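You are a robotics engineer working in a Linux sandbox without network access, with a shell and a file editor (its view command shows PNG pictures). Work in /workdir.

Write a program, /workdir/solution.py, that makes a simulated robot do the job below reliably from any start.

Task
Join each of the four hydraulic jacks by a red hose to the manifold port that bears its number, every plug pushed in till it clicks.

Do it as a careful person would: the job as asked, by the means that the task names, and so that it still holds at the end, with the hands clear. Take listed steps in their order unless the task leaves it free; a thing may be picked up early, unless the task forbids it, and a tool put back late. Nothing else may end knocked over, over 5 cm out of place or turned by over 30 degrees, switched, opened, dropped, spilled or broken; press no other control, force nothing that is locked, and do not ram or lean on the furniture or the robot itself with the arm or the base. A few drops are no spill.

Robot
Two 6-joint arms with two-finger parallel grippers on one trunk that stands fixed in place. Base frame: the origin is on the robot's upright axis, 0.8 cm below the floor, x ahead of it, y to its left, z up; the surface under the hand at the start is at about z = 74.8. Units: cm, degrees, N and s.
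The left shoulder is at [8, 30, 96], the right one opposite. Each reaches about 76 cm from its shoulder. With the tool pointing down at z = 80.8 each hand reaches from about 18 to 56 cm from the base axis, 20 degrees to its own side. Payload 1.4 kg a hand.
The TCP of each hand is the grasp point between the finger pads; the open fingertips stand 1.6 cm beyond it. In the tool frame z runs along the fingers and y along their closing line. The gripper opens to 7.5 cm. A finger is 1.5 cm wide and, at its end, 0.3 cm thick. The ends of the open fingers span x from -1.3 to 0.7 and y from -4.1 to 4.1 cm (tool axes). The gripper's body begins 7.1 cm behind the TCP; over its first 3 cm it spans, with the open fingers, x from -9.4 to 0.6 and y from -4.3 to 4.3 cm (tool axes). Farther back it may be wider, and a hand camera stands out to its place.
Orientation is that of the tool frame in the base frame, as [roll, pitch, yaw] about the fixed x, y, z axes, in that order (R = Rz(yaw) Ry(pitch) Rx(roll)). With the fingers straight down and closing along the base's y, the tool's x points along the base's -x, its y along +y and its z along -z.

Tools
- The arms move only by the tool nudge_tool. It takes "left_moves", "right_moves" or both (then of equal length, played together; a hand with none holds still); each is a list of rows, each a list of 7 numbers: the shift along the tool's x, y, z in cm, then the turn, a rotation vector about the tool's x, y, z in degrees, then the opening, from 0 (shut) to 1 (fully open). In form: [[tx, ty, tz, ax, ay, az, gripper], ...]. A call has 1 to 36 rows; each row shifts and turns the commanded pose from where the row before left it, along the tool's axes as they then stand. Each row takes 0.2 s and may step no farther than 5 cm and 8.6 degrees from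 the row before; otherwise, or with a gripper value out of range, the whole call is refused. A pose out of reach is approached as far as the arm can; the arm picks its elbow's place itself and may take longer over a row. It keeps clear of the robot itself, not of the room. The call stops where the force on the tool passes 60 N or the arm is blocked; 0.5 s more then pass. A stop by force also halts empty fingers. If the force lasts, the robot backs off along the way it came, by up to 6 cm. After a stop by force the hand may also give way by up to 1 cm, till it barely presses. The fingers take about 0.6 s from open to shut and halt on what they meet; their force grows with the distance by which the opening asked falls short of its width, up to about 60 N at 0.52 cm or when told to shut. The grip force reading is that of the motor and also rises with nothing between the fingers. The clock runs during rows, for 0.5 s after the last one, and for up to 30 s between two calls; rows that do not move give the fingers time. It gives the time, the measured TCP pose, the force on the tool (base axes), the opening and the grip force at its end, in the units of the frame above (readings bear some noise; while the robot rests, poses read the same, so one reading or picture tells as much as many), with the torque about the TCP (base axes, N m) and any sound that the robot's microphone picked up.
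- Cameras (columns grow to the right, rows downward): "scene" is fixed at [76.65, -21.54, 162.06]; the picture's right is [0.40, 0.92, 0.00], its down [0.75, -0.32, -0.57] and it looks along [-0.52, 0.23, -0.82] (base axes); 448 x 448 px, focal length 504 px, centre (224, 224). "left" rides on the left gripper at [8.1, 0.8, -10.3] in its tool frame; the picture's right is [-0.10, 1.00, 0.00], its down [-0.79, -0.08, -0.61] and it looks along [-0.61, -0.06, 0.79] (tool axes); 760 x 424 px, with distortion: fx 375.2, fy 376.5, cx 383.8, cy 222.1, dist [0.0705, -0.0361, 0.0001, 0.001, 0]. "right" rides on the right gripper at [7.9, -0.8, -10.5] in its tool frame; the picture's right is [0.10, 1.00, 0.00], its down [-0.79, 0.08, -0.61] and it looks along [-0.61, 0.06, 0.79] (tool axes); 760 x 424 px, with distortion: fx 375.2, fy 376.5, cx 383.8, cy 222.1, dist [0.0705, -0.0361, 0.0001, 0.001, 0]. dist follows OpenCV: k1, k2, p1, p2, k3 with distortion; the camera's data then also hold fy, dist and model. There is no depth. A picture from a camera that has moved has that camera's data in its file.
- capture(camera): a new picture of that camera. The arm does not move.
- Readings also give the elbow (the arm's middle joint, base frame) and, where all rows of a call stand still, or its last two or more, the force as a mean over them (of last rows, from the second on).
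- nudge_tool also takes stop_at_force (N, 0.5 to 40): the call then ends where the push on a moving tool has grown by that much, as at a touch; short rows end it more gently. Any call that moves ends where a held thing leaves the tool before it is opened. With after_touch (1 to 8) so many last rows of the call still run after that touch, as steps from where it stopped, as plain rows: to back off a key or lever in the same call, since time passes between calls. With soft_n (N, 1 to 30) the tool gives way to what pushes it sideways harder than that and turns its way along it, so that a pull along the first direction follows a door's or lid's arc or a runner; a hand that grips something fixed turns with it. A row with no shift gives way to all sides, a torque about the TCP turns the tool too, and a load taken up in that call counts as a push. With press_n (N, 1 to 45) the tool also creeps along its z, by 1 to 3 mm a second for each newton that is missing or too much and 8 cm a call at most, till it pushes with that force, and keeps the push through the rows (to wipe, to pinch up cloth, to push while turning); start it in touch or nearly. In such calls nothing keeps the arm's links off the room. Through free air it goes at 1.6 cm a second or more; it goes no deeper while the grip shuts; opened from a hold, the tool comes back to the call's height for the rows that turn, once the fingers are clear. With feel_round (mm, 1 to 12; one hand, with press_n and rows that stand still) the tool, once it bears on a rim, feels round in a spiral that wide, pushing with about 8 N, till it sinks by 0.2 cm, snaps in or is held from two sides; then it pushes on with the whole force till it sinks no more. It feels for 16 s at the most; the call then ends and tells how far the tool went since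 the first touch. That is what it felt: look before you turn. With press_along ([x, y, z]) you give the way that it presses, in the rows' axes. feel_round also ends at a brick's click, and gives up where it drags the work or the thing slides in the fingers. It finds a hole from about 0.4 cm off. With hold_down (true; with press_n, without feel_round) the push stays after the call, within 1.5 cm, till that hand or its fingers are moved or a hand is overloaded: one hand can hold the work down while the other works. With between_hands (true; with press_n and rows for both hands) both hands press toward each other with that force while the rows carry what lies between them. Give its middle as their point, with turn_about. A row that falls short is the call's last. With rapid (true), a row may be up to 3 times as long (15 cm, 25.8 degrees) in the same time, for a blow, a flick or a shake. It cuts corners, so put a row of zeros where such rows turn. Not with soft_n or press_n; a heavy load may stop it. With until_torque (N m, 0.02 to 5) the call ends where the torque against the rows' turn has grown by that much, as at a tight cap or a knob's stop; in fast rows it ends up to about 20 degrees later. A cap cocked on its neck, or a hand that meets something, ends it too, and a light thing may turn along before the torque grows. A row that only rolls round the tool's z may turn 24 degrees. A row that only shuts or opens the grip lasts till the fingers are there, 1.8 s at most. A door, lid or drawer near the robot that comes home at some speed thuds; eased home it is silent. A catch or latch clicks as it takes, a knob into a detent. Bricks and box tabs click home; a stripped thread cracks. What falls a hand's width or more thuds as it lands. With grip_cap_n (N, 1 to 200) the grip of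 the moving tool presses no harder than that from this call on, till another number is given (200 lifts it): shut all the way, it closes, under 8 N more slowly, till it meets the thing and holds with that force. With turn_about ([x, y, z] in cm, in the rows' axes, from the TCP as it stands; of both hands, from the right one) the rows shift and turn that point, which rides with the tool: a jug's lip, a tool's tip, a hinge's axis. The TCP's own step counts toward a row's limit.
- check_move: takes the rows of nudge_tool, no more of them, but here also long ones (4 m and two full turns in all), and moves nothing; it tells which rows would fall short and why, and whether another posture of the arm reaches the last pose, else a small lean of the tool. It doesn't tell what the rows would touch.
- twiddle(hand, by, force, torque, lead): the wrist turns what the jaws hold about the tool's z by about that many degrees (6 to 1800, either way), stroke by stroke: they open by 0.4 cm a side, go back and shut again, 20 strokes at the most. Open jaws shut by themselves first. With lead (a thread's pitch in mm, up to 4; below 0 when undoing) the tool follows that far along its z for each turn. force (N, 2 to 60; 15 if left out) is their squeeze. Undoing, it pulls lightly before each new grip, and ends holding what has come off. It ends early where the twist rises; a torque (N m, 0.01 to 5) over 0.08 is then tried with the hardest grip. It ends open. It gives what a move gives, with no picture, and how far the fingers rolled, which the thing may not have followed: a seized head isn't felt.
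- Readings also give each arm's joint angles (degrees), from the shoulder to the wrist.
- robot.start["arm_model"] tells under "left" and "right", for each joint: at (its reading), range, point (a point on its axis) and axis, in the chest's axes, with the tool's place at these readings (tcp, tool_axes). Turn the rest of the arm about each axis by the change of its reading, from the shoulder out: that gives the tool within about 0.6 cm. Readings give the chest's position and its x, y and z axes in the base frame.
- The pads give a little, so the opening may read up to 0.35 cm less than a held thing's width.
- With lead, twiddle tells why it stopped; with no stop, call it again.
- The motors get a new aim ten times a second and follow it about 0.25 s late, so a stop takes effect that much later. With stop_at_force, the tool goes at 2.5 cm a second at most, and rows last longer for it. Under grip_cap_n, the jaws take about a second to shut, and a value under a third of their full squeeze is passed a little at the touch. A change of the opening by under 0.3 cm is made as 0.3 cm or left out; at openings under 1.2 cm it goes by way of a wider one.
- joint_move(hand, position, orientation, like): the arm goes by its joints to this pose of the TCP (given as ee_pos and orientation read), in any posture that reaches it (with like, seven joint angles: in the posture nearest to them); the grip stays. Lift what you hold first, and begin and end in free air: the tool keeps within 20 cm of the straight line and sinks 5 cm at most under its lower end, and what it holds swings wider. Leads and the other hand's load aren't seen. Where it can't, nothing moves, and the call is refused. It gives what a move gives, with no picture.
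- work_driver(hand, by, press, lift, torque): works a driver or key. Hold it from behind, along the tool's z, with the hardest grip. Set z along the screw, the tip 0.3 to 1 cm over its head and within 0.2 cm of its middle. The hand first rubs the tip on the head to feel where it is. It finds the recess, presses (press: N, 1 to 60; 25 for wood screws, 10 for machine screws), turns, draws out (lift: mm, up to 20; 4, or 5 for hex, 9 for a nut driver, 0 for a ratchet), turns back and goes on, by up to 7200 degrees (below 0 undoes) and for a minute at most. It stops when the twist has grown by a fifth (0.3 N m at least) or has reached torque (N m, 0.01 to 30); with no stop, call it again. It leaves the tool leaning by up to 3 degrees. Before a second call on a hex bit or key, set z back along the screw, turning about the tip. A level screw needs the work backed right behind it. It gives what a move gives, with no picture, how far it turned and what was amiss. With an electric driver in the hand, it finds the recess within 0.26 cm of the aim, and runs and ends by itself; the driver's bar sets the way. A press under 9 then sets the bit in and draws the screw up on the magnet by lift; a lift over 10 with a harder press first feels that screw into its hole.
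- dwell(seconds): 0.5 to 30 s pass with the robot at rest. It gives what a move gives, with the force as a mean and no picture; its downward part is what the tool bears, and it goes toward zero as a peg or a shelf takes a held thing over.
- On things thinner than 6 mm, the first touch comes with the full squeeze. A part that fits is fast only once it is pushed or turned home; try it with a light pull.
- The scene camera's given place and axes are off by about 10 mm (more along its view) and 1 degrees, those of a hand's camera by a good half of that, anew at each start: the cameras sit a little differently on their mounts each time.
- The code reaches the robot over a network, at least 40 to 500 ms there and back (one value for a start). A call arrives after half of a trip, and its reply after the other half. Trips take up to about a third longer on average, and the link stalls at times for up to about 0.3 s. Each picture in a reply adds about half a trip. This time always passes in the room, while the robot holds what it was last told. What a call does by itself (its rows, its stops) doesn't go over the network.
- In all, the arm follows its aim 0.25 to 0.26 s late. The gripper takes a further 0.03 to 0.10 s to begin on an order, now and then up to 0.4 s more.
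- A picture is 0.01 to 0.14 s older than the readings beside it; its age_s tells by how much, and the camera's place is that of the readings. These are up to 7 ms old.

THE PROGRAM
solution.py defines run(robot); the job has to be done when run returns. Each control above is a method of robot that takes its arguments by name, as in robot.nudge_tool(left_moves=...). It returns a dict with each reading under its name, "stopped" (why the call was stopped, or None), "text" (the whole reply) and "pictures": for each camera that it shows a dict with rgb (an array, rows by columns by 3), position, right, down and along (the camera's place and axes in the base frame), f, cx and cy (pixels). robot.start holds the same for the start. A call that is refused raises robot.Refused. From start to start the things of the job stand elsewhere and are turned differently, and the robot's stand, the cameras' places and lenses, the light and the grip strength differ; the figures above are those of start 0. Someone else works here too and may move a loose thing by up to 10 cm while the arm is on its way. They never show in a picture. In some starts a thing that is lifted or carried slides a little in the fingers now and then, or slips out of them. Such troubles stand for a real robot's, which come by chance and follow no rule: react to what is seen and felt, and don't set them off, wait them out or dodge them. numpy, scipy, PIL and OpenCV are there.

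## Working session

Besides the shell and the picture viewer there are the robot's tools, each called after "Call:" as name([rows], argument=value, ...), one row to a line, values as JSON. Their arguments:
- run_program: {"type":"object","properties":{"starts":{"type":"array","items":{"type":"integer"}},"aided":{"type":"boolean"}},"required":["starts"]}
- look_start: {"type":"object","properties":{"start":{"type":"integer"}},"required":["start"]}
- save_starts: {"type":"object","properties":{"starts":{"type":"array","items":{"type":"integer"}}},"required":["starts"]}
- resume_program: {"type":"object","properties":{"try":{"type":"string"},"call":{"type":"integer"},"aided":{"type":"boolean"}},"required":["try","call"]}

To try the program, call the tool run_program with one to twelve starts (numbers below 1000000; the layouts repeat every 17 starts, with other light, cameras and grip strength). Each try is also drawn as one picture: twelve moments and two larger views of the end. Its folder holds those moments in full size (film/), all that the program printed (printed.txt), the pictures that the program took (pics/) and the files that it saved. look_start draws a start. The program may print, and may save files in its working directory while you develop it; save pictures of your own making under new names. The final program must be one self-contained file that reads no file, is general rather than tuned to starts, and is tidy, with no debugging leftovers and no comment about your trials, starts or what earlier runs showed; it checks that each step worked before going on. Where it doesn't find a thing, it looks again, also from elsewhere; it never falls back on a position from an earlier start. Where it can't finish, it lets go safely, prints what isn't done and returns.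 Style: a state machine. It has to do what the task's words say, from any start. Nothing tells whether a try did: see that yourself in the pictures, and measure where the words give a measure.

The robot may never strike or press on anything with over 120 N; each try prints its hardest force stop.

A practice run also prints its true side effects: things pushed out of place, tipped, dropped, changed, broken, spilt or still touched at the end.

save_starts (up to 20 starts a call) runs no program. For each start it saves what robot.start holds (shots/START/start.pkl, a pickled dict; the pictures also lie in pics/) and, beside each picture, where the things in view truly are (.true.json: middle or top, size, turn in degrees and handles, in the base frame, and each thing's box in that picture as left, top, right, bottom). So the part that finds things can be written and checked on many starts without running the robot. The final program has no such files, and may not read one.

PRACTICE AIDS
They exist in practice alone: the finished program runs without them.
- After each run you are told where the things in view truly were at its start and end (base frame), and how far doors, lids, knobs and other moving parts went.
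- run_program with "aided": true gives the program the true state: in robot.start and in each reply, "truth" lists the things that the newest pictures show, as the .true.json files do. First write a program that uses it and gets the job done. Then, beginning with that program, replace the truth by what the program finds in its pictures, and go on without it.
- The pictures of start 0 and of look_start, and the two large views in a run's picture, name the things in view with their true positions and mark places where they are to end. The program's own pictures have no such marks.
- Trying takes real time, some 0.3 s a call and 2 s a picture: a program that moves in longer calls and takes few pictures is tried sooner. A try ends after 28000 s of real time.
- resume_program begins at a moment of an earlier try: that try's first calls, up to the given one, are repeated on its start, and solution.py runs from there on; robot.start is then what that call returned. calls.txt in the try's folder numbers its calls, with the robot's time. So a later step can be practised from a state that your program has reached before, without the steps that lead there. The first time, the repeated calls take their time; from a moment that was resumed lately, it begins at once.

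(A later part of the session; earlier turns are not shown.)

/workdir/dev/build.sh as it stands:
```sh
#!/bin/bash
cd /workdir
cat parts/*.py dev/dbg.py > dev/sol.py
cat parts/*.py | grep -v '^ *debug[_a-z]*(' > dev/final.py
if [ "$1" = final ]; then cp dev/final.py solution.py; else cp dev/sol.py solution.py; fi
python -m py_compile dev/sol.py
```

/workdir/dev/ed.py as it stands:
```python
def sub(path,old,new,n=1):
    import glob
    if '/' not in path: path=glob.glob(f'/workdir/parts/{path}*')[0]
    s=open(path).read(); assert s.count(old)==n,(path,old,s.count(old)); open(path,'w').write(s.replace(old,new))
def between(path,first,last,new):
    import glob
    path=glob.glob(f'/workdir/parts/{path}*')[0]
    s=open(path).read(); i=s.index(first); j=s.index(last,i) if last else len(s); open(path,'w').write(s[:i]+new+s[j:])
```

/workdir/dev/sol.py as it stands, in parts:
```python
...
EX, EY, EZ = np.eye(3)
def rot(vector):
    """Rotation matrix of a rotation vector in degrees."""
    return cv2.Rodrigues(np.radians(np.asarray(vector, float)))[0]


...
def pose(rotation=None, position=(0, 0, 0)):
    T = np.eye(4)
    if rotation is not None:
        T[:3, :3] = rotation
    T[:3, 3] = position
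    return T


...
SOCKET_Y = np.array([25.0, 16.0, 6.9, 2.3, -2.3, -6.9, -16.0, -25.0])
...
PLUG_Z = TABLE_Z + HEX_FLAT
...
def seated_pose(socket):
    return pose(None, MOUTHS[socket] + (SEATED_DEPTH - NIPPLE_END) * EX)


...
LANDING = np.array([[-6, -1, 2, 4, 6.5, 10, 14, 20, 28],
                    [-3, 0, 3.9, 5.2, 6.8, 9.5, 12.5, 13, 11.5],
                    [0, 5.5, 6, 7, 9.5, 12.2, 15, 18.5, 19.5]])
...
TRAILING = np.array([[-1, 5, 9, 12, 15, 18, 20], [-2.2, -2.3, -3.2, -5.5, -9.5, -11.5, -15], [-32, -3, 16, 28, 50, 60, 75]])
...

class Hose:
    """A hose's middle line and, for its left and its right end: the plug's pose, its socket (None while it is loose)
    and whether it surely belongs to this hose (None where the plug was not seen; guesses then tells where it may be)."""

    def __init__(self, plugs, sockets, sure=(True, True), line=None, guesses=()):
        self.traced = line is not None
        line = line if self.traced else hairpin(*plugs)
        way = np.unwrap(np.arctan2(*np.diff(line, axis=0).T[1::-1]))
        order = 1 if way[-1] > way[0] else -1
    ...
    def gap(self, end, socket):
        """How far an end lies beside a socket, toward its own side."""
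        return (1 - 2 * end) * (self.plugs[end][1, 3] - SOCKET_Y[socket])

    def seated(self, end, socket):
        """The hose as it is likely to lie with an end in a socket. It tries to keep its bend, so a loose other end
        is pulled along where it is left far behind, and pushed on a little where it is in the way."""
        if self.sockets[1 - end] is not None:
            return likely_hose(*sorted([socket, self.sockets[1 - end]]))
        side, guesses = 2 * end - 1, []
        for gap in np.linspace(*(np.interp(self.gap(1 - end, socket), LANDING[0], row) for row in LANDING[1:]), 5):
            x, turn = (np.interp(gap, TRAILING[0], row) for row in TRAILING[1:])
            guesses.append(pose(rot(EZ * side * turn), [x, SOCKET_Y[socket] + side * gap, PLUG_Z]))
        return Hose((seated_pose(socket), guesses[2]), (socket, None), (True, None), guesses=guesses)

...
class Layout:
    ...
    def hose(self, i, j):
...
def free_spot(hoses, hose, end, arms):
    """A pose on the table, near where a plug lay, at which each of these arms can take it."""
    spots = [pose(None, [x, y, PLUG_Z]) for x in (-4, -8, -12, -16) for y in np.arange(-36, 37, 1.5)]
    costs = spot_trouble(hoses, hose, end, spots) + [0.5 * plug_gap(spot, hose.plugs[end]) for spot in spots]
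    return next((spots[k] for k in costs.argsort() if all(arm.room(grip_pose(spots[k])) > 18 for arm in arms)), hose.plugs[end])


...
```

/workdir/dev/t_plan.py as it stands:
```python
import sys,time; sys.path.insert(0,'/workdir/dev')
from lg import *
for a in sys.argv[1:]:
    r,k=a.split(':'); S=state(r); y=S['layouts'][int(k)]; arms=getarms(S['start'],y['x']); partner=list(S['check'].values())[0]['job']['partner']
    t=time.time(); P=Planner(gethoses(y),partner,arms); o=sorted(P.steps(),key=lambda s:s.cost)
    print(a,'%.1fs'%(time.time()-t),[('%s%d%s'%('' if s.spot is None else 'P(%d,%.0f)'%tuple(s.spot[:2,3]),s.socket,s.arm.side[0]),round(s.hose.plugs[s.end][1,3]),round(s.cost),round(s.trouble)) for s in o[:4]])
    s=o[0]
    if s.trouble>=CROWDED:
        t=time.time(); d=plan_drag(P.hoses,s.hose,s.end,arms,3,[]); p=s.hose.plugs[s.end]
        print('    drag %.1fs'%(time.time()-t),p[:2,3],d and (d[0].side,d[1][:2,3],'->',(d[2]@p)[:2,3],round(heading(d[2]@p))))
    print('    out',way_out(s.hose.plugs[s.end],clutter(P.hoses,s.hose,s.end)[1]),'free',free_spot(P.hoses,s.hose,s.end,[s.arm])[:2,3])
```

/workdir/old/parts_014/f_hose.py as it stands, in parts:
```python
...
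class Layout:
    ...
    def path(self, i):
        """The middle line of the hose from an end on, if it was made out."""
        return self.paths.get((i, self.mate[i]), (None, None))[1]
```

```bash
cd /workdir && cat > /tmp/e1.py <<'E'
import sys; sys.path.insert(0,'/workdir/dev')
from ed import *
between('f_hose','''        side, guesses = 2 * end - 1, []''','''        return Hose((seated_pose(socket), guesses[2])''','''        gaps = np.linspace(*(np.interp(self.gap(1 - end, socket), LANDING[0], row) for row in LANDING[1:]), 5)
        guesses = [trailing_pose(1 - end, socket, gap) for gap in gaps]
''')
sub('f_hose','''class Hose:''','''def trailing_pose(end, socket, gap):
    """How the loose end of a hose lies at ease, at some gap beside the socket of its other end."""
    side = 1 - 2 * end
    x, turn = (np.interp(gap, TRAILING[0], row) for row in TRAILING[1:])
    return pose(rot(EZ * side * turn), [x, SOCKET_Y[socket] + side * gap, PLUG_Z])


class Hose:''')
sub('g_space','''    spots = [pose(None, [x, y, PLUG_Z]) for x in (-4, -8, -12, -16) for y in np.arange(-36, 37, 1.5)]
''','''    if hose.sockets[1 - end] is None:
        places = [(x, y) for x in (-4, -8, -12, -16) for y in np.arange(-36, 37, 1.5)]
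    else:
        places = [trailing_pose(end, hose.sockets[1 - end], gap)[:2, 3] - [1, 0] for gap in range(5, 16)]
    spots = [pose(None, [*place, PLUG_Z]) for place in places]
''')
E
python /tmp/e1.py && bash dev/build.sh && python dev/t_plan.py 020_start6:16 020_start8:5 020_start11:0
```

```text
020_start6:16 0.2s [('0l', 14, 65, 64)]
    drag 0.4s [-5.04 14.28] ('left', array([-7.91, 12.65]), '->', array([-4.14, 10.98]), 18)
    out [-2.67 -1.24  0.  ] free [-4.2 11.3]
020_start8:5 1.4s [('4r', -28, 103, 0), ('0l', 17, 103, 64), ('P(-8,-20)4r', -28, 110, 0), ('P(-8,-12)7r', -33, 114, 0)]
    out [-0.5  0.  -0. ] free [ -8. -27.]
020_start11:0 11.7s [('5r', 1, 13, 0), ('7r', -25, 13, 0), ('2l', 6, 16, 0), ('0l', 26, 16, 0)]
    out [-0.5 -0.  -0. ] free [-4.   1.5]
```

Call:
run_program(starts=[0,2,6,7,8,9,10,13,14,16])

```text
start 0: the program ran to its end; ended at 1263 s after 954 calls; force stops 0; side effects: none; picture: runs/021_start0/film.png
truly, at the start (base frame, cm): red hydraulic hose middle [30.1, 24.3, 75.4]; hose plug middle [42.0, 24.1, 75.8], turned -74.0 degrees; hose plug middle [40.6, 29.7, 75.8], turned -80.0 degrees; red hydraulic hose middle [34.3, 7.8, 75.4]; hose plug middle [45.2, 3.1, 75.8], turned -99.0 degrees; hose plug middle [46.2, 10.1, 75.8], turned -93.0 degrees; red hydraulic hose middle [28.7, -2.9, 75.5]; hose plug middle [39.4, -0.5, 76.0], turned 112.0 degrees; hose plug middle [39.9, -3.7, 75.8], turned 78.0 degrees; red hydraulic hose middle [29.6, -12.9, 75.9]; hose plug middle [40.6, -13.9, 76.0], turned -105.0 degrees; hose plug middle [38.7, -21.2, 75.8], turned -132.0 degrees; top plate middle [40.5, 41.0, 75.9], turned -88.0 degrees; gear wheel middle [24.8, 46.0, 75.5], turned -68.0 degrees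; candle holder middle [33.5, 56.3, 76.0], turned -88.0 degrees
truly, at the end (base frame, cm): red hydraulic hose middle [37.5, 14.5, 78.5]; hose plug middle [48.0, 3.6, 79.6], turned -90.0 degrees; hose plug middle [47.2, 26.1, 79.6], turned -87.0 degrees; red hydraulic hose middle [36.4, 12.9, 78.3]; hose plug middle [47.8, 8.1, 79.7], turned -88.0 degrees; hose plug middle [47.5, 17.2, 79.6], turned -87.0 degrees; red hydraulic hose middle [35.2, -8.7, 76.7]; hose plug middle [41.7, -20.4, 75.8], turned 47.0 degrees; hose plug middle [48.3, -5.7, 79.6], turned 92.0 degrees; red hydraulic hose middle [38.8, -12.7, 79.3]; hose plug middle [48.1, -1.1, 79.6], turned -87.0 degrees; hose plug middle [48.9, -23.7, 79.6], turned -91.0 degrees; gear wheel middle [24.8, 46.0, 75.5], turned -68.0 degrees; filter candle middle [36.4, 53.6, 82.0], turned -88.0 degrees; top plate middle [40.5, 41.0, 75.9], turned -88.0 degrees; candle holder middle [33.5, 56.3, 76.0], turned -88.0 degrees
348 SETBACK the plug was not held well
438 SETBACK a plug could not be pulled clear
533 SETBACK a plug could not be pulled clear
570 SETBACK a plug could not be pulled clear
611 SETBACK a plug could not be pulled clear
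643 SETBACK a plug could not be pulled clear
670 SETBACK the plug is no longer where it was
753 SETBACK the fingers did not get down to the plug
798 SETBACK a plug does not stay where it is laid
854 SETBACK a plug does not stay where it is laid
995 MISS 5
1012 MISS 5
1030 MISS 5
1046 MISS 5
1063 MISS 5
1094 SETBACK the plug was not held well
1177 SETBACK the plug was not held well
1260 SETBACK a plug could not be pulled clear
Not done: a plug could not be pulled clear. Still without a plug: jack 4.
1263 3:28 0:28 7:34 1:34 2:19 5:15 4:28 views 301 real 1910 cpu 305

start 2: the program ran to its end; ended at 864 s after 609 calls; force stops 2, the hardest at 65 N; side effects: none; picture: runs/021_start2/film.png
truly, at the start (base frame, cm): red hydraulic hose middle [35.3, 20.1, 74.7]; hose plug middle [46.4, 16.1, 75.2], turned -95.0 degrees; hose plug middle [47.0, 22.1, 75.2], turned -95.0 degrees; red hydraulic hose middle [30.8, -5.3, 74.7]; hose plug middle [42.7, -4.9, 75.2], turned -73.0 degrees; hose plug middle [40.9, 0.8, 75.2], turned -73.0 degrees; red hydraulic hose middle [30.8, -14.6, 74.7]; hose plug middle [43.1, -10.5, 75.2], turned -86.0 degrees; hose plug middle [40.7, -22.7, 75.2], turned -115.0 degrees; red hydraulic hose middle [31.7, -29.2, 74.7]; hose plug middle [42.4, -34.4, 75.2], turned -128.0 degrees; hose plug middle [40.0, -36.9, 75.2], turned -117.0 degrees; filter candle middle [39.1, 48.6, 81.3], turned -97.0 degrees; gear wheel middle [32.1, 42.2, 74.9], turned -77.0 degrees; filter candle middle [44.7, 47.9, 81.3], turned -97.0 degrees; top plate middle [46.9, 34.9, 75.3], turned -97.0 degrees
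truly, at the end (base frame, cm): red hydraulic hose middle [39.9, 9.2, 78.0]; hose plug middle [48.7, -3.2, 79.0], turned -98.0 degrees; hose plug middle [51.3, 19.2, 79.0], turned -96.0 degrees; red hydraulic hose middle [38.6, 7.2, 77.3]; hose plug middle [49.2, 1.3, 79.0], turned -97.0 degrees; hose plug middle [50.3, 10.3, 79.0], turned -97.0 degrees; red hydraulic hose middle [37.2, -18.5, 78.1]; hose plug middle [48.1, -7.9, 79.0], turned -95.0 degrees; hose plug middle [45.4, -30.3, 79.0], turned -98.0 degrees; red hydraulic hose middle [34.9, -14.2, 77.5]; hose plug middle [47.4, -12.4, 79.0], turned -95.0 degrees; hose plug middle [43.3, -12.5, 76.8], turned -72.0 degrees; filter candle middle [39.1, 48.6, 81.3], turned -97.0 degrees; gear wheel middle [32.1, 42.2, 74.9], turned -77.0 degrees; filter candle middle [44.7, 47.9, 81.3], turned -97.0 degrees; filter candle middle [39.8, 54.2, 81.3], turned -97.0 degrees
529 SETBACK a plug could not be pulled clear
559 SETBACK a plug could not be pulled clear
583 SETBACK the fingers did not get down to the plug
658 SETBACK a plug could not be pulled clear
697 SETBACK a plug could not be pulled clear
734 SETBACK a plug could not be pulled clear
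770 SETBACK the plug was not held well
781 SETBACK the plug is no longer where it was
827 SETBACK the plug was not held well
839 SETBACK no plug can be got at
847 SETBACK no plug can be got at
853 SETBACK no plug can be got at
859 SETBACK no plug can be got at
Not done: no plug can be got at. Still without a plug: jack 4.
864 0:28 2:28 3:28 1:28 4:15 7:15 5:15 views 179 real 1322 cpu 192

start 6: the program ran to its end; ended at 606 s after 402 calls; force stops 0; side effects: none; picture: runs/021_start6/film.png
truly, at the start (base frame, cm): red hydraulic hose middle [29.9, 27.3, 74.4]; hose plug middle [41.6, 32.1, 74.8], turned -52.0 degrees; hose plug middle [33.1, 39.7, 74.8], turned -29.0 degrees; red hydraulic hose middle [27.6, 10.0, 74.5]; hose plug middle [36.8, 15.5, 74.9], turned -21.0 degrees; hose plug middle [33.9, 20.2, 74.8], turned -47.0 degrees; red hydraulic hose middle [27.9, 1.3, 74.7]; hose plug middle [39.2, -0.7, 74.8], turned -114.0 degrees; hose plug middle [38.4, -3.3, 74.8], turned -100.0 degrees; red hydraulic hose middle [31.5, -12.2, 74.4]; hose plug middle [43.4, -11.7, 74.8], turned -102.0 degrees; hose plug middle [42.1, -17.5, 74.8], turned -102.0 degrees; top plate middle [39.5, 51.3, 74.9], turned -88.0 degrees; gear wheel middle [23.8, 56.4, 74.5], turned -68.0 degrees; filter candle middle [29.8, 63.7, 81.0], turned -88.0 degrees; filter candle middle [35.4, 63.9, 81.0], turned -88.0 degrees
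truly, at the end (base frame, cm): red hydraulic hose middle [36.5, 24.8, 77.5]; hose plug middle [47.0, 13.9, 78.6], turned -88.0 degrees; hose plug middle [46.3, 36.5, 78.6], turned -87.0 degrees; red hydraulic hose middle [35.8, 23.4, 76.7]; hose plug middle [46.8, 18.4, 78.6], turned -88.0 degrees; hose plug middle [46.5, 27.5, 78.6], turned -88.0 degrees; red hydraulic hose middle [36.1, -0.2, 77.1]; hose plug middle [47.3, 4.7, 78.6], turned -88.0 degrees; hose plug middle [47.5, -4.5, 78.7], turned -88.0 degrees; red hydraulic hose middle [37.4, -2.4, 77.8]; hose plug middle [47.1, 9.2, 78.6], turned -88.0 degrees; hose plug middle [47.8, -13.4, 78.6], turned -90.0 degrees; gear wheel middle [23.8, 56.4, 74.5], turned -68.0 degrees; filter candle middle [29.8, 63.7, 81.0], turned -88.0 degrees; top plate middle [39.5, 51.3, 74.9], turned -88.0 degrees; filter candle middle [35.4, 63.9, 81.0], turned -88.0 degrees
All four jacks are joined to their ports.
606 0:28 2:28 1:34 3:19 7:19 4:28 5:28 6:28 views 147 real 925 cpu 101

start 7: the program ran to its end; ended at 1346 s after 942 calls; force stops 2, the hardest at 71 N; side effects: none; picture: runs/021_start7/film.png
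truly, at the start (base frame, cm): red hydraulic hose middle [37.3, 5.0, 76.3]; hose plug middle [46.4, 12.2, 76.0], turned -34.0 degrees; hose plug middle [41.6, 16.4, 75.9], turned -35.0 degrees; red hydraulic hose middle [33.7, 3.9, 75.4]; hose plug middle [43.3, -3.2, 75.9], turned -112.0 degrees; hose plug middle [45.5, 2.4, 75.9], turned -112.0 degrees; red hydraulic hose middle [29.2, -8.9, 75.4]; hose plug middle [40.7, -7.9, 75.9], turned -111.0 degrees; hose plug middle [40.0, -14.5, 75.9], turned -101.0 degrees; red hydraulic hose middle [32.2, -27.8, 75.4]; hose plug middle [44.1, -28.0, 75.9], turned -105.0 degrees; hose plug middle [42.5, -33.8, 75.9], turned -105.0 degrees; top plate middle [46.8, 36.4, 76.0], turned -93.0 degrees; gear wheel middle [31.6, 42.6, 75.6], turned -73.0 degrees; filter candle middle [38.1, 49.5, 82.0], turned -93.0 degrees; filter candle middle [43.7, 49.2, 82.0], turned -93.0 degrees
truly, at the end (base frame, cm): red hydraulic hose middle [40.4, 8.2, 78.0]; hose plug middle [51.4, 3.0, 79.7], turned -93.0 degrees; hose plug middle [51.9, 12.1, 79.7], turned -93.0 degrees; red hydraulic hose middle [41.6, 10.2, 78.7]; hose plug middle [51.2, -1.6, 79.7], turned -94.0 degrees; hose plug middle [52.3, 21.0, 79.7], turned -91.0 degrees; red hydraulic hose middle [39.2, -15.1, 78.0]; hose plug middle [50.7, -10.8, 79.7], turned -93.0 degrees; hose plug middle [50.2, -19.9, 79.7], turned -93.0 degrees; red hydraulic hose middle [40.3, -17.1, 78.7]; hose plug middle [50.8, -6.3, 79.7], turned -91.0 degrees; hose plug middle [49.8, -28.8, 79.7], turned -94.0 degrees; gear wheel middle [31.6, 42.6, 75.6], turned -73.0 degrees; top plate middle [46.8, 36.4, 76.0], turned -93.0 degrees
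91 SETBACK the plug slipped out of the fingers
560 SETBACK the plug was not held well
816 SETBACK a plug could not be pulled clear
880 SETBACK a plug could not be pulled clear
952 SETBACK the plug slipped out of the fingers
1264 SETBACK the plug was not held well
1310 MISS 2
All four jacks are joined to their ports.
1346 7:28 4:19 5:28 6:34 3:28 0:28 1:28 2:34m views 284 real 1848 cpu 401

start 8: the program ran to its end; ended at 859 s after 694 calls; force stops 0; side effects: none; picture: runs/021_start8/film.png
truly, at the start (base frame, cm): red hydraulic hose middle [29.5, 20.4, 75.4]; hose plug middle [42.1, 23.4, 75.8], turned -61.0 degrees; hose plug middle [33.8, 32.4, 75.8], turned -37.0 degrees; red hydraulic hose middle [31.7, -0.3, 75.4]; hose plug middle [44.0, 0.4, 75.8], turned -69.0 degrees; hose plug middle [40.4, 8.3, 75.8], turned -63.0 degrees; red hydraulic hose middle [32.2, -15.1, 75.4]; hose plug middle [42.2, -9.2, 75.8], turned -74.0 degrees; hose plug middle [43.7, -13.3, 75.8], turned -67.0 degrees; red hydraulic hose middle [29.3, -25.2, 75.4]; hose plug middle [41.0, -24.5, 75.8], turned -102.0 degrees; hose plug middle [40.3, -29.1, 75.8], turned -93.0 degrees; top plate middle [41.3, 43.4, 75.9], turned -88.0 degrees; candle holder middle [34.4, 58.7, 76.0], turned -88.0 degrees
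truly, at the end (base frame, cm): red hydraulic hose middle [37.1, 14.9, 78.0]; hose plug middle [48.6, 10.5, 79.6], turned -89.0 degrees; hose plug middle [48.3, 19.6, 79.6], turned -87.0 degrees; red hydraulic hose middle [38.3, 17.2, 78.3]; hose plug middle [48.7, 5.9, 79.6], turned -89.0 degrees; hose plug middle [48.0, 28.5, 79.6], turned -87.0 degrees; red hydraulic hose middle [37.9, -8.2, 77.9]; hose plug middle [49.0, -3.3, 79.6], turned -88.0 degrees; hose plug middle [49.3, -12.4, 79.6], turned -88.0 degrees; red hydraulic hose middle [39.1, -10.4, 78.7]; hose plug middle [48.8, 1.3, 79.6], turned -87.0 degrees; hose plug middle [49.5, -21.3, 79.6], turned -89.0 degrees; top plate middle [41.3, 43.4, 75.9], turned -88.0 degrees
331 SETBACK the plug slipped out of the fingers
380 MISS 4
404 MISS 4
458 SETBACK the plug slipped out of the fingers
595 MISS 2
655 SETBACK a plug could not be pulled clear
691 SETBACK a plug could not be pulled clear
738 MISS 1
773 SETBACK a plug has come out
818 MISS 3
All four jacks are joined to their ports.
859 0:28 3:28 5:19 4:15mm 7:28 6:28 2:19m 1:28m 3:28m views 255 real 1353 cpu 167

start 9: the program ran to its end; ended at 828 s after 584 calls; force stops 0; side effects: none; picture: runs/021_start9/film.png
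truly, at the start (base frame, cm): red hydraulic hose middle [33.0, 36.6, 74.8]; hose plug middle [44.1, 32.3, 75.2], turned -96.0 degrees; hose plug middle [44.8, 38.3, 75.2], turned -96.0 degrees; red hydraulic hose middle [27.2, 19.7, 74.8]; hose plug middle [38.7, 18.2, 75.2], turned -80.0 degrees; hose plug middle [38.7, 22.6, 75.2], turned -92.0 degrees; red hydraulic hose middle [31.3, 7.1, 74.8]; hose plug middle [42.1, 13.0, 75.2], turned -78.0 degrees; hose plug middle [43.2, 3.5, 75.2], turned -92.0 degrees; red hydraulic hose middle [31.8, -4.6, 74.8]; hose plug middle [43.1, -8.9, 75.2], turned -127.0 degrees; hose plug middle [38.5, -14.6, 75.2], turned -130.0 degrees; top plate middle [43.1, 49.3, 75.4], turned -92.0 degrees; gear wheel middle [27.8, 55.3, 75.0], turned -72.0 degrees; filter candle middle [34.3, 62.3, 81.4], turned -92.0 degrees; filter candle middle [39.9, 62.1, 81.4], turned -92.0 degrees
truly, at the end (base frame, cm): red hydraulic hose middle [38.3, 23.1, 78.2]; hose plug middle [48.0, 11.4, 79.1], turned -93.0 degrees; hose plug middle [48.8, 34.0, 79.1], turned -91.0 degrees; red hydraulic hose middle [37.0, 20.9, 77.5]; hose plug middle [48.2, 16.0, 79.1], turned -92.0 degrees; hose plug middle [48.5, 25.1, 79.1], turned -92.0 degrees; red hydraulic hose middle [36.3, -1.8, 77.2]; hose plug middle [47.7, 2.2, 79.1], turned -92.0 degrees; hose plug middle [47.4, -6.9, 79.1], turned -92.0 degrees; red hydraulic hose middle [37.4, -4.2, 78.2]; hose plug middle [47.8, 6.8, 79.1], turned -92.0 degrees; hose plug middle [47.0, -15.9, 79.1], turned -93.0 degrees; top plate middle [43.1, 49.3, 75.4], turned -92.0 degrees
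455 MISS 3
610 SETBACK a plug could not be pulled clear
690 SETBACK a plug could not be pulled clear
All four jacks are joined to their ports.
828 5:28 4:28 7:34 6:34 3:28m 2:19 0:28 1:34 views 199 real 1233 cpu 193

start 10: the program ran to its end; ended at 898 s after 694 calls; force stops 0; side effects: none; picture: runs/021_start10/film.png
truly, at the start (base frame, cm): red hydraulic hose middle [28.0, 30.4, 74.2]; hose plug middle [39.3, 33.9, 74.7], turned -58.0 degrees; hose plug middle [36.1, 39.0, 74.7], turned -58.0 degrees; red hydraulic hose middle [26.3, 12.1, 74.2]; hose plug middle [38.0, 12.7, 74.7], turned -68.0 degrees; hose plug middle [36.8, 16.8, 74.7], turned -82.0 degrees; red hydraulic hose middle [27.1, 1.9, 74.2]; hose plug middle [36.7, 8.7, 74.7], turned -69.0 degrees; hose plug middle [38.9, 3.1, 74.7], turned -69.0 degrees; red hydraulic hose middle [29.2, -21.2, 74.2]; hose plug middle [32.6, -8.3, 74.7], turned -32.0 degrees; hose plug middle [42.2, -18.9, 74.7], turned -62.0 degrees; top plate middle [35.1, 54.7, 74.8], turned -82.0 degrees
truly, at the end (base frame, cm): red hydraulic hose middle [35.6, 27.3, 77.6]; hose plug middle [46.2, 18.2, 78.5], turned -84.0 degrees; hose plug middle [43.3, 40.6, 78.5], turned -81.0 degrees; red hydraulic hose middle [33.7, 26.2, 77.1]; hose plug middle [45.6, 22.7, 78.5], turned -83.0 degrees; hose plug middle [44.4, 31.8, 78.4], turned -83.0 degrees; red hydraulic hose middle [36.9, 2.8, 77.1]; hose plug middle [47.5, 9.1, 78.5], turned -83.0 degrees; hose plug middle [48.6, 0.1, 78.5], turned -83.0 degrees; red hydraulic hose middle [38.3, 1.1, 77.3]; hose plug middle [46.8, 13.5, 78.5], turned -81.0 degrees; hose plug middle [49.8, -8.8, 78.5], turned -84.0 degrees; top plate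 middle [35.1, 54.7, 74.8], turned -82.0 degrees
168 MISS 0
425 SETBACK the plug was not held well
564 SETBACK a plug could not be pulled clear
592 SETBACK a plug could not be pulled clear
650 MISS 6
722 SETBACK a plug could not be pulled clear
841 SETBACK the plug was not held well
All four jacks are joined to their ports.
898 3:28 0:34m 7:28 4:34 1:28 6:34m 5:28 2:28 views 232 real 1428 cpu 191

start 13: the program ran to its end; ended at 838 s after 661 calls; force stops 0; side effects: none; picture: runs/021_start13/film.png
truly, at the start (base frame, cm): red hydraulic hose middle [27.2, 25.1, 73.7]; hose plug middle [35.3, 16.4, 74.1], turned -122.0 degrees; hose plug middle [38.5, 21.5, 74.1], turned -122.0 degrees; red hydraulic hose middle [33.3, 2.2, 73.7]; hose plug middle [44.7, -0.9, 74.1], turned -90.0 degrees; hose plug middle [44.8, 5.1, 74.1], turned -91.0 degrees; red hydraulic hose middle [33.5, -15.5, 73.7]; hose plug middle [43.2, -5.6, 74.1], turned -58.0 degrees; hose plug middle [45.2, -22.8, 74.1], turned -107.0 degrees; red hydraulic hose middle [23.8, -23.4, 73.7]; hose plug middle [35.5, -25.0, 74.1], turned -112.0 degrees; hose plug middle [33.3, -30.5, 74.1], turned -112.0 degrees; top plate middle [44.9, 37.9, 74.3], turned -94.0 degrees; gear wheel middle [29.9, 44.5, 73.9], turned -74.0 degrees; filter candle middle [42.1, 50.9, 80.3], turned -94.0 degrees
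truly, at the end (base frame, cm): red hydraulic hose middle [38.0, 9.8, 76.3]; hose plug middle [48.9, 4.5, 78.0], turned -94.0 degrees; hose plug middle [49.5, 13.5, 77.9], turned -94.0 degrees; red hydraulic hose middle [39.2, 11.8, 76.9]; hose plug middle [48.6, -0.1, 78.0], turned -95.0 degrees; hose plug middle [50.1, 22.5, 78.0], turned -92.0 degrees; red hydraulic hose middle [37.5, -15.3, 76.7]; hose plug middle [48.3, -4.8, 78.0], turned -93.0 degrees; hose plug middle [46.7, -27.3, 78.0], turned -95.0 degrees; red hydraulic hose middle [36.3, -13.1, 77.6]; hose plug middle [47.3, -18.4, 78.0], turned 86.0 degrees; hose plug middle [48.0, -9.3, 78.0], turned 87.0 degrees; top plate middle [44.9, 37.9, 74.3], turned -94.0 degrees
263 MISS 4
388 MISS 7
701 SETBACK a plug could not be pulled clear
779 SETBACK the plug was not held well
All four jacks are joined to their ports.
838 3:28 0:19 4:19m 7:28m 5:19 6:28 1:34 2:28 views 220 real 1295 cpu 197

start 14: the program ran to its end; ended at 1142 s after 746 calls; force stops 0; side effects: none; picture: runs/021_start14/film.png
truly, at the start (base frame, cm): red hydraulic hose middle [27.3, 10.0, 74.9]; hose plug middle [38.8, 12.2, 75.1], turned -66.0 degrees; hose plug middle [36.8, 16.8, 75.1], turned -68.0 degrees; red hydraulic hose middle [24.6, 2.0, 75.1]; hose plug middle [32.4, -6.8, 75.1], turned -122.0 degrees; hose plug middle [35.9, -1.9, 75.1], turned -123.0 degrees; red hydraulic hose middle [31.1, -6.4, 74.6]; hose plug middle [42.3, -10.2, 75.1], turned -123.0 degrees; hose plug middle [39.1, -15.2, 75.1], turned -123.0 degrees; red hydraulic hose middle [24.3, -26.9, 74.6]; hose plug middle [36.0, -28.9, 75.1], turned -115.0 degrees; hose plug middle [33.5, -34.4, 75.1], turned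 -115.0 degrees; filter candle middle [43.0, 45.3, 81.3], turned -103.0 degrees; gear wheel middle [35.4, 39.6, 74.8], turned -83.0 degrees; filter candle middle [48.5, 44.0, 81.3], turned -103.0 degrees; filter candle middle [44.2, 50.7, 81.3], turned -103.0 degrees
truly, at the end (base frame, cm): red hydraulic hose middle [39.8, 6.0, 77.4]; hose plug middle [47.1, -7.3, 78.9], turned -104.0 degrees; hose plug middle [52.1, 14.8, 78.9], turned -101.0 degrees; red hydraulic hose middle [38.0, 4.1, 77.7]; hose plug middle [48.1, -2.8, 78.9], turned -103.0 degrees; hose plug middle [50.1, 6.0, 78.9], turned -102.0 degrees; red hydraulic hose middle [33.1, -18.3, 77.1]; hose plug middle [45.1, -16.3, 78.9], turned -103.0 degrees; hose plug middle [43.1, -25.2, 78.9], turned -103.0 degrees; red hydraulic hose middle [33.7, -20.7, 78.0]; hose plug middle [46.1, -11.9, 78.9], turned -101.0 degrees; hose plug middle [41.1, -33.9, 78.9], turned -104.0 degrees; gear wheel middle [35.4, 39.6, 74.8], turned -83.0 degrees; filter candle middle [43.0, 45.3, 81.3], turned -103.0 degrees; filter candle middle [44.2, 50.7, 81.3], turned -103.0 degrees; filter candle middle [48.5, 44.0, 81.3], turned -103.0 degrees
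559 SETBACK the plug was not held well
655 SETBACK the fingers did not get down to the plug
684 SETBACK the fingers did not get down to the plug
717 SETBACK a plug could not be pulled clear
839 SETBACK a plug could not be pulled clear
884 SETBACK the plug was not held well
925 SETBACK the plug was not held well
975 SETBACK the plug was not held well
1018 SETBACK the plug was not held well
1046 SETBACK a plug could not be pulled clear
1090 MISS 1
All four jacks are joined to their ports.
1142 5:28 4:28 7:34 6:28 0:15 3:28 2:28 1:34m views 240 real 1623 cpu 200

start 16: the program ran to its end; ended at 755 s after 618 calls; force stops 0; side effects: none; picture: runs/021_start16/film.png
truly, at the start (base frame, cm): red hydraulic hose middle [30.0, 24.4, 74.3]; hose plug middle [41.5, 21.6, 74.7], turned -89.0 degrees; hose plug middle [41.4, 27.6, 74.7], turned -89.0 degrees; red hydraulic hose middle [29.6, 1.8, 74.3]; hose plug middle [41.2, 4.1, 74.7], turned -64.0 degrees; hose plug middle [38.6, 9.5, 74.7], turned -64.0 degrees; red hydraulic hose middle [29.4, -6.8, 74.6]; hose plug middle [40.3, -2.1, 74.7], turned -80.0 degrees; hose plug middle [40.6, -5.9, 74.7], turned -70.0 degrees; red hydraulic hose middle [26.6, -10.4, 74.4]; hose plug middle [37.5, -15.4, 74.8], turned -129.0 degrees; hose plug middle [33.6, -19.8, 74.7], turned -127.0 degrees; top plate middle [37.1, 43.6, 74.9], turned -84.0 degrees; gear wheel middle [21.1, 47.5, 74.5], turned -64.0 degrees
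truly, at the end (base frame, cm): red hydraulic hose middle [36.2, 16.9, 77.4]; hose plug middle [47.1, 6.8, 78.5], turned -86.0 degrees; hose plug middle [44.8, 29.2, 78.6], turned -83.0 degrees; red hydraulic hose middle [34.9, 14.6, 77.3]; hose plug middle [46.7, 11.3, 78.6], turned -84.0 degrees; hose plug middle [45.7, 20.3, 78.5], turned -84.0 degrees; red hydraulic hose middle [37.3, -8.0, 77.2]; hose plug middle [48.1, -2.4, 78.5], turned -84.0 degrees; hose plug middle [49.0, -11.5, 78.6], turned -84.0 degrees; red hydraulic hose middle [38.8, -10.3, 77.4]; hose plug middle [47.5, 2.1, 78.6], turned -83.0 degrees; hose plug middle [49.9, -20.4, 78.5], turned -85.0 degrees; filter candle middle [26.6, 55.3, 80.9], turned -84.0 degrees; gear wheel middle [21.1, 47.5, 74.5], turned -64.0 degrees; filter candle middle [32.1, 55.8, 80.9], turned -84.0 degrees; top plate middle [37.1, 43.6, 74.9], turned -84.0 degrees
408 SETBACK a plug could not be pulled clear
436 SETBACK a plug could not be pulled clear
465 SETBACK a plug could not be pulled clear
590 SETBACK a plug could not be pulled clear
674 SETBACK a plug could not be pulled clear
713 MISS 6
All four jacks are joined to their ports.
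755 0:34 3:28 7:28 5:28 4:28 1:34 2:34 6:19m views 206 real 1163 cpu 160
```

```bash
cd /workdir && cat > dev/story.sh <<'E'
#!/bin/bash
grep "SETBACK\| drag \|chose\|pinched\|MISS\|!!" /workdir/runs/$1/log.txt | grep -v "== \|heard" | awk -v a=${2:-0} -v b=${3:-9999} '$1>=a && $1<=b' | sed -E 's/ c[0-9]+ / /; s/ +/ /g; s/\[ /[/g; s/ \]/]/g; s/ False//; s/SETBACK/SB/' | grep -v "could not be pulled" | cut -c1-120
E
python dev/lay.py 021_start0 && bash dev/story.sh 021_start0 0 900
```

```text
 53 v9 chose [-6.42 23.17 -3.93] 14 for 3 (0, 30) 0
 117 v26 chose [-9.53 18.19 -3.85] 50 for 0 (0, 30) 0
 176 v43 chose [-2.86 8.89 -3.89] -5 for 5 (0, 30) 0 [-8. -9.5]
 265 v52 chose [-3.36 -7.05 -3.87] -38 for 2 (12, 30) 0 [-5. 9.5]
 311 v57 chose [-11.19 -22.12 -3.81] -46 for 7 (0, 30) 0
 348 v61 SB the plug was not held well
 360 v63 chose [-11.95 -22.51 -3.87] 0 for 6 (0, 30) 0 [-8. -13.4]
 405 v68 chose [-9.93 -0.94 -3.84] -2 for 4 (0, 30) 44 [-5. -20.]
 405 v68 drag left [-21.82 -0.87 -3.29] [180. 30. 170.31] to [-29.17 0.7 -3.29] [0. 0. 18.]
 419 v68 !! left ['left hand out of reach, approached as far as the arm can: row 4 (row 4: the arm would meet'] F [-0.7,
 434 v72 !! left ['left hand out of reach, approached as far as the arm can: row 12 (row 12: the arm would me'] F [0.3, 
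 442 v73 chose [-7.82 -14.27 -3.91] -7 for 7 (0, 30) 2
 504 v93 chose [-10.06 -0.86 -3.76] -3 for 5 (0, 30) 43 [-8. -9.5]
 504 v93 drag left [-21.93 -0.83 -3.29] [180. 30. 170.88] to [-29.19 0.31 -3.29] [0. 0. 12.]
 514 v93 !! left ['left hand out of reach, approached as far as the arm can: row 4 (row 4: the arm would meet'] F [-0.3,
 530 v97 !! left ['left hand out of reach, approached as far as the arm can: row 11 (row 11: the arm would me'] F [-0.1,
 537 v98 chose [-10.17 -0.86 -3.81] -5 for 5 (0, 30) 44 [-8. -9.5]
 537 v98 drag left [-13.45 -0.57 -3.29] [180. 30. 174.96] to [-20.97 2.33 -3.29] [0. 0. 12.]
 574 v103 chose [-9.86 -0.87 -3.83] -1 for 1 (0, 30) 39 [-8. 13.4]
 574 v103 drag left [-16.72 -0.72 -3.29] [180. 30. 176.01] to [-24.15 -3.86 -3.29] [0. 0. -18.]
 585 v103 !! left ['left hand out of reach, approached as far as the arm can: row 4 (row 4: the arm would meet'] F [-0.3
 608 v108 pinched 0.68
 609 v108 !! left ['left hand out of reach, approached as far as the arm can: row 2 (row 2: the arm would meet'] F [-2.5
 611 v108 !! left ['left hand out of reach, approached as far as the arm can: row 1 (row 1: the arm would meet'] F [1.0,
 616 v109 chose [-9.7 -0.9 -3.84] -14 for 1 (0, 30) 42 [-8. 13.4]
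 616 v109 drag left [-20.35 1.43 -3.29] [180. 30. 163.88] to [-27.6 0.08 -3.29] [0. 0. -12.]
 626 v109 !! left ['left hand out of reach, approached as far as the arm can: row 4 (row 4: the arm would meet'] F [-0.8
 641 v113 !! left ['left hand out of reach, approached as far as the arm can: row 13 (row 13: the arm would me'] F [0.1,
 643 v113 !! left ['left hand out of reach, approached as far as the arm can: row 1 (row 1: the arm would meet'] F [-0.1
 647 v114 chose [-9.94 -0.71 -3.75] -18 for 1 (0, 36) 43 [-8. 13.4]
 670 v118 SB the plug is no longer where it was
 722 v124 chose [-10.22 1.83 -3.64] 18 for 1 (24, 30) 42 [-8. 13.4]
 753 v127 SB the fingers did not get down to the plug
 766 v129 chose [-9.42 -1.42 -3.87] -22 for 5 (0, 30) 3 [-8. -9.5]
 798 v132 SB a plug does not stay where it is laid
 810 v134 chose [-8.78 -3.43 -3.67] 18 for 6 (24, 36) 7 [-8. -13.4]
 854 v139 SB a plug does not stay where it is laid
 858 v140 chose [-12.26 -4.93 -3.76] -84 for 1 (0, 30) 0
```

View /workdir/v/show.png

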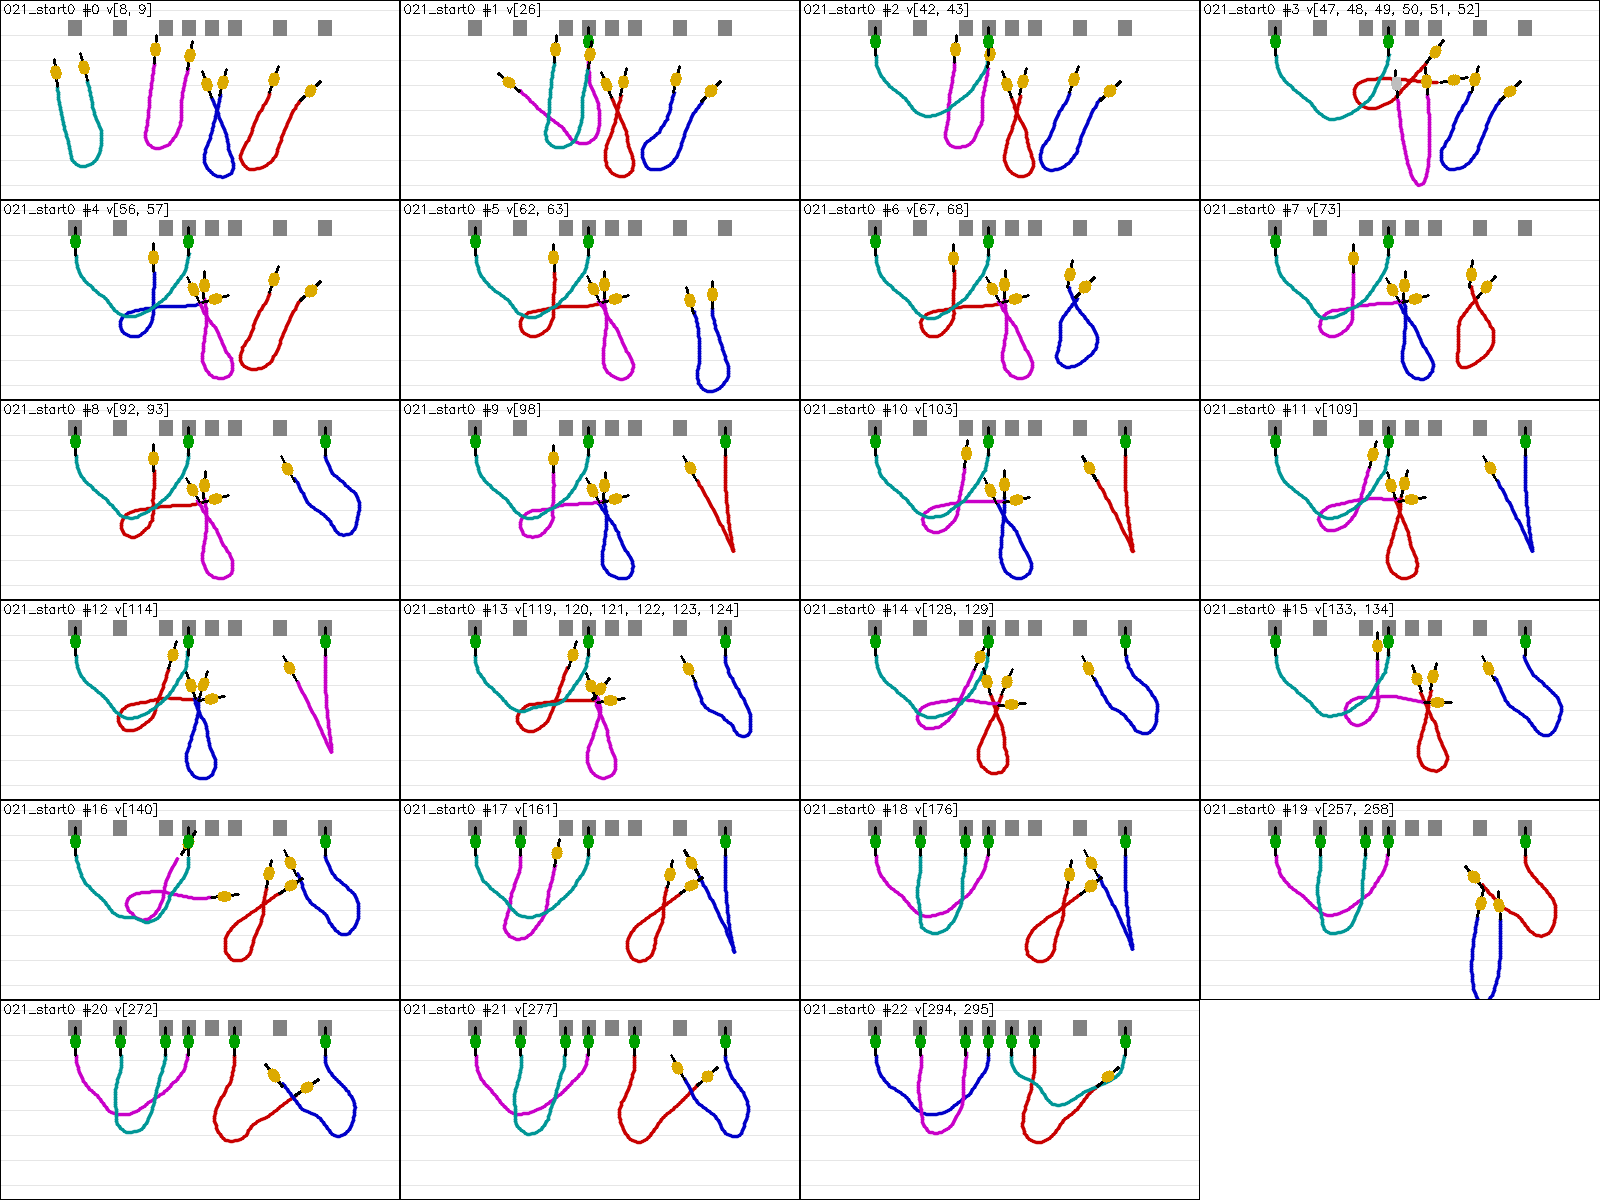

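```bash
cd /workdir && python dev/lay.py 021_start2:0,1,2,3,4,5,6,7,8,9,10,11 021_start7:0,1,2,3,4,5,6,7,8,9,10,11 && bash dev/story.sh 021_start2 0 800 && bash dev/story.sh 021_start7 0 1000
```

```text
 55 v9 chose [-9.31 5.4 -3.88] 26 for 1 (0, 30) 0 [-8. 13.4]
 119 v14 chose [-6.01 27.32 -3.83] 1 for 0 (0, 30) 0
 191 v31 chose [-8.43 1.71 -3.9] -20 for 2 (0, 30) 0
 258 v49 chose [-2.17 20.04 -3.82] 1 for 3 (0, 30) 0
 323 v67 chose [-4.09 14.93 -3.84] 17 for 1 (0, 30) 0
 382 v83 chose [-5.86 -5.57 -3.9] 12 for 4 (0, 30) 0
 433 v101 chose [-6.66 -17.7 -3.9] -41 for 7 (0, 30) 0
 477 v116 chose [-5.84 -32.09 -3.92] -19 for 6 (0, 30) 3 [-8. -13.4]
 508 v120 chose [-10.19 -19.96 -3.8] -51 for 5 (0, 30) 65
 508 v120 drag right [-16.2 -13.09 -3.29] [180. 30. 135.6] to [-21.94 -14.99 -3.29] [0. 0. -18.]
 526 v122 pinched 1.36
 534 v123 chose [-11.17 -19.99 -3.83] -60 for 5 (0, 30) 64
 534 v123 drag right [-18.46 -9.45 -3.29] [-180. 30. 150.9] to [-20.66 -10.05 -3.29] [0. 0. -24.]
 542 v123 !! right ['right hand out of reach, approached as far as the arm can: row 4 (row 4: the arm would mee'] F [-1.
 554 v127 pinched 0.65
 564 v128 chose [-10.39 -19.54 -3.84] -55 for 5 (0, 30) 64
 583 v130 SB the fingers did not get down to the plug
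 588 v131 chose [-8.54 -19.42 -3.89] -58 for 5 (0, 30) 8
 632 v146 chose [-4.38 -0.15 -3.91] 63 for 6 (-12, 36) 134
 632 v146 drag right [-9.48 -11.49 -3.29] [-180. 30. -125.49] to [-10.67 -10.39 -3.29] [0. 0. 18.]
 642 v147 !! right ['right hand out of reach, approached as far as the arm can: row 10 (row 10: joint 4 at its '] F [-5.
 654 v149 pinched 0.0
 671 v151 chose [-3.72 -0.71 -3.87] 67 for 6 (0, 30) 138
 676 v151 drag right [-10.48 -10.69 -3.29] [-180. 30. -128.5] to [-12.67 -8.72 -3.29] [0. 0. 36.]
 702 v155 chose [-4.51 -0.27 -4.02] 52 for 6 (0, 36) 136
 702 v155 drag right [-10.9 -10.87 -3.29] [-180. 30. -130.] to [-12.52 -9.27 -3.29] [0. 0. 30.]
 712 v156 !! right ['right hand out of reach, approached as far as the arm can: row 10 (row 10: joint 4 at its '] F [-2.
 715 v157 !! right ['right hand out of reach, approached as far as the arm can: row 1 (row 1: joint 4 at its en'] F [0.8
 728 v159 pinched 0.53
 739 v160 chose [-7.09 1.44 -3.97] 69 for 6 (-12, 36) 60
 770 v164 SB the plug was not held well
 774 v165 chose [-3.9 -7.56 -4.05] 14 for 6 (-12, 36) 71
 781 v166 SB the plug is no longer where it was
 786 v167 chose [-3.97 -7.57 -4.05] 14 for 6 (0, 36) 70
 53 v9 chose [-9. 0.27 -3.86] -22 for 3 (0, 30) 0
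 87 v11 !! right ['stopped in row 6 (right hand): the held thing left the tool; the commanded pose is now the'] F [0.1, 
 91 v11 SB the plug slipped out of the fingers
 95 v12 chose [-11.5 19.92 -3.85] 58 for 1 (0, 30) 0 [-11. 13.4]
 137 v15 !! left ['stopped in row 1 (left hand): the force on the tool passed its limit at 60 N (the readings'] F [0.3, 
 160 v18 chose [-11.27 -4.52 -3.92] -21 for 5 (0, 30) 0 [-5. -9.5]
 233 v25 chose [-6.83 -24.42 -3.97] -13 for 4 (0, 30) 0 [-8. -20.]
 305 v32 chose [-8.2 -30.2 -3.92] -13 for 7 (0, 30) 0
 394 v52 chose [-6.92 5.86 -3.96] -18 for 0 (0, 30) 0 [-5. 7.3]
 482 v61 chose [-7.39 -1.45 -3.9] -18 for 3 (0, 30) 0
 527 v77 !! right ['stopped in row 3 (right hand): the arm was blocked; the commanded pose is now the measured'] F [-4.6
 535 v83 !! right ['stopped in row 4 (right hand): the arm was blocked; the commanded pose is now the measured'] F [-5.2
 543 v89 !! right ['stopped in row 4 (right hand): the arm was blocked; the commanded pose is now the measured'] F [-6.5
 552 v91 !! right ['stopped in row 3 (right hand): the force on the tool passed its limit at 71 N (the reading'] F [-1.5
 560 v91 SB the plug was not held well
 583 v94 chose [-2.72 -18.02 -3.89] 8 for 4 (0, 30) 0
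 652 v112 chose [-5.38 -9.4 -3.88] -4 for 5 (0, 30) 0
 723 v133 chose [-2.25 -13.83 -3.89] 4 for 6 (0, 36) 0
 789 v153 chose [-2.61 2.23 -3.9] -6 for 3 (0, 30) 3
 799 v153 drag left [-5.88 2.55 -3.29] [180. 30. 174.41] to [-9.88 2.55 -3.29] [0. 0. 0.]
 810 v155 pinched 1.14
 846 v159 chose [-9.85 15.74 -3.56] -21 for 0 (0, 30) 37
 855 v159 drag left [-12.93 16.9 -3.29] [180. 30. 159.26] to [-13.22 19.88 -3.29] [0. 0. 12.]
 877 v163 pinched 2.05
 929 v169 chose [-6.16 2.15 -3.97] -11 for 3 (0, 30) 0
 948 v171 !! right ['stopped in row 6 (right hand): the held thing left the tool; the commanded pose is now the'] F [-0.
 952 v171 SB the plug slipped out of the fingers
 1000 v177 chose [-5.7 1.09 -3.95] -17 for 3 (0, 30) 2
```

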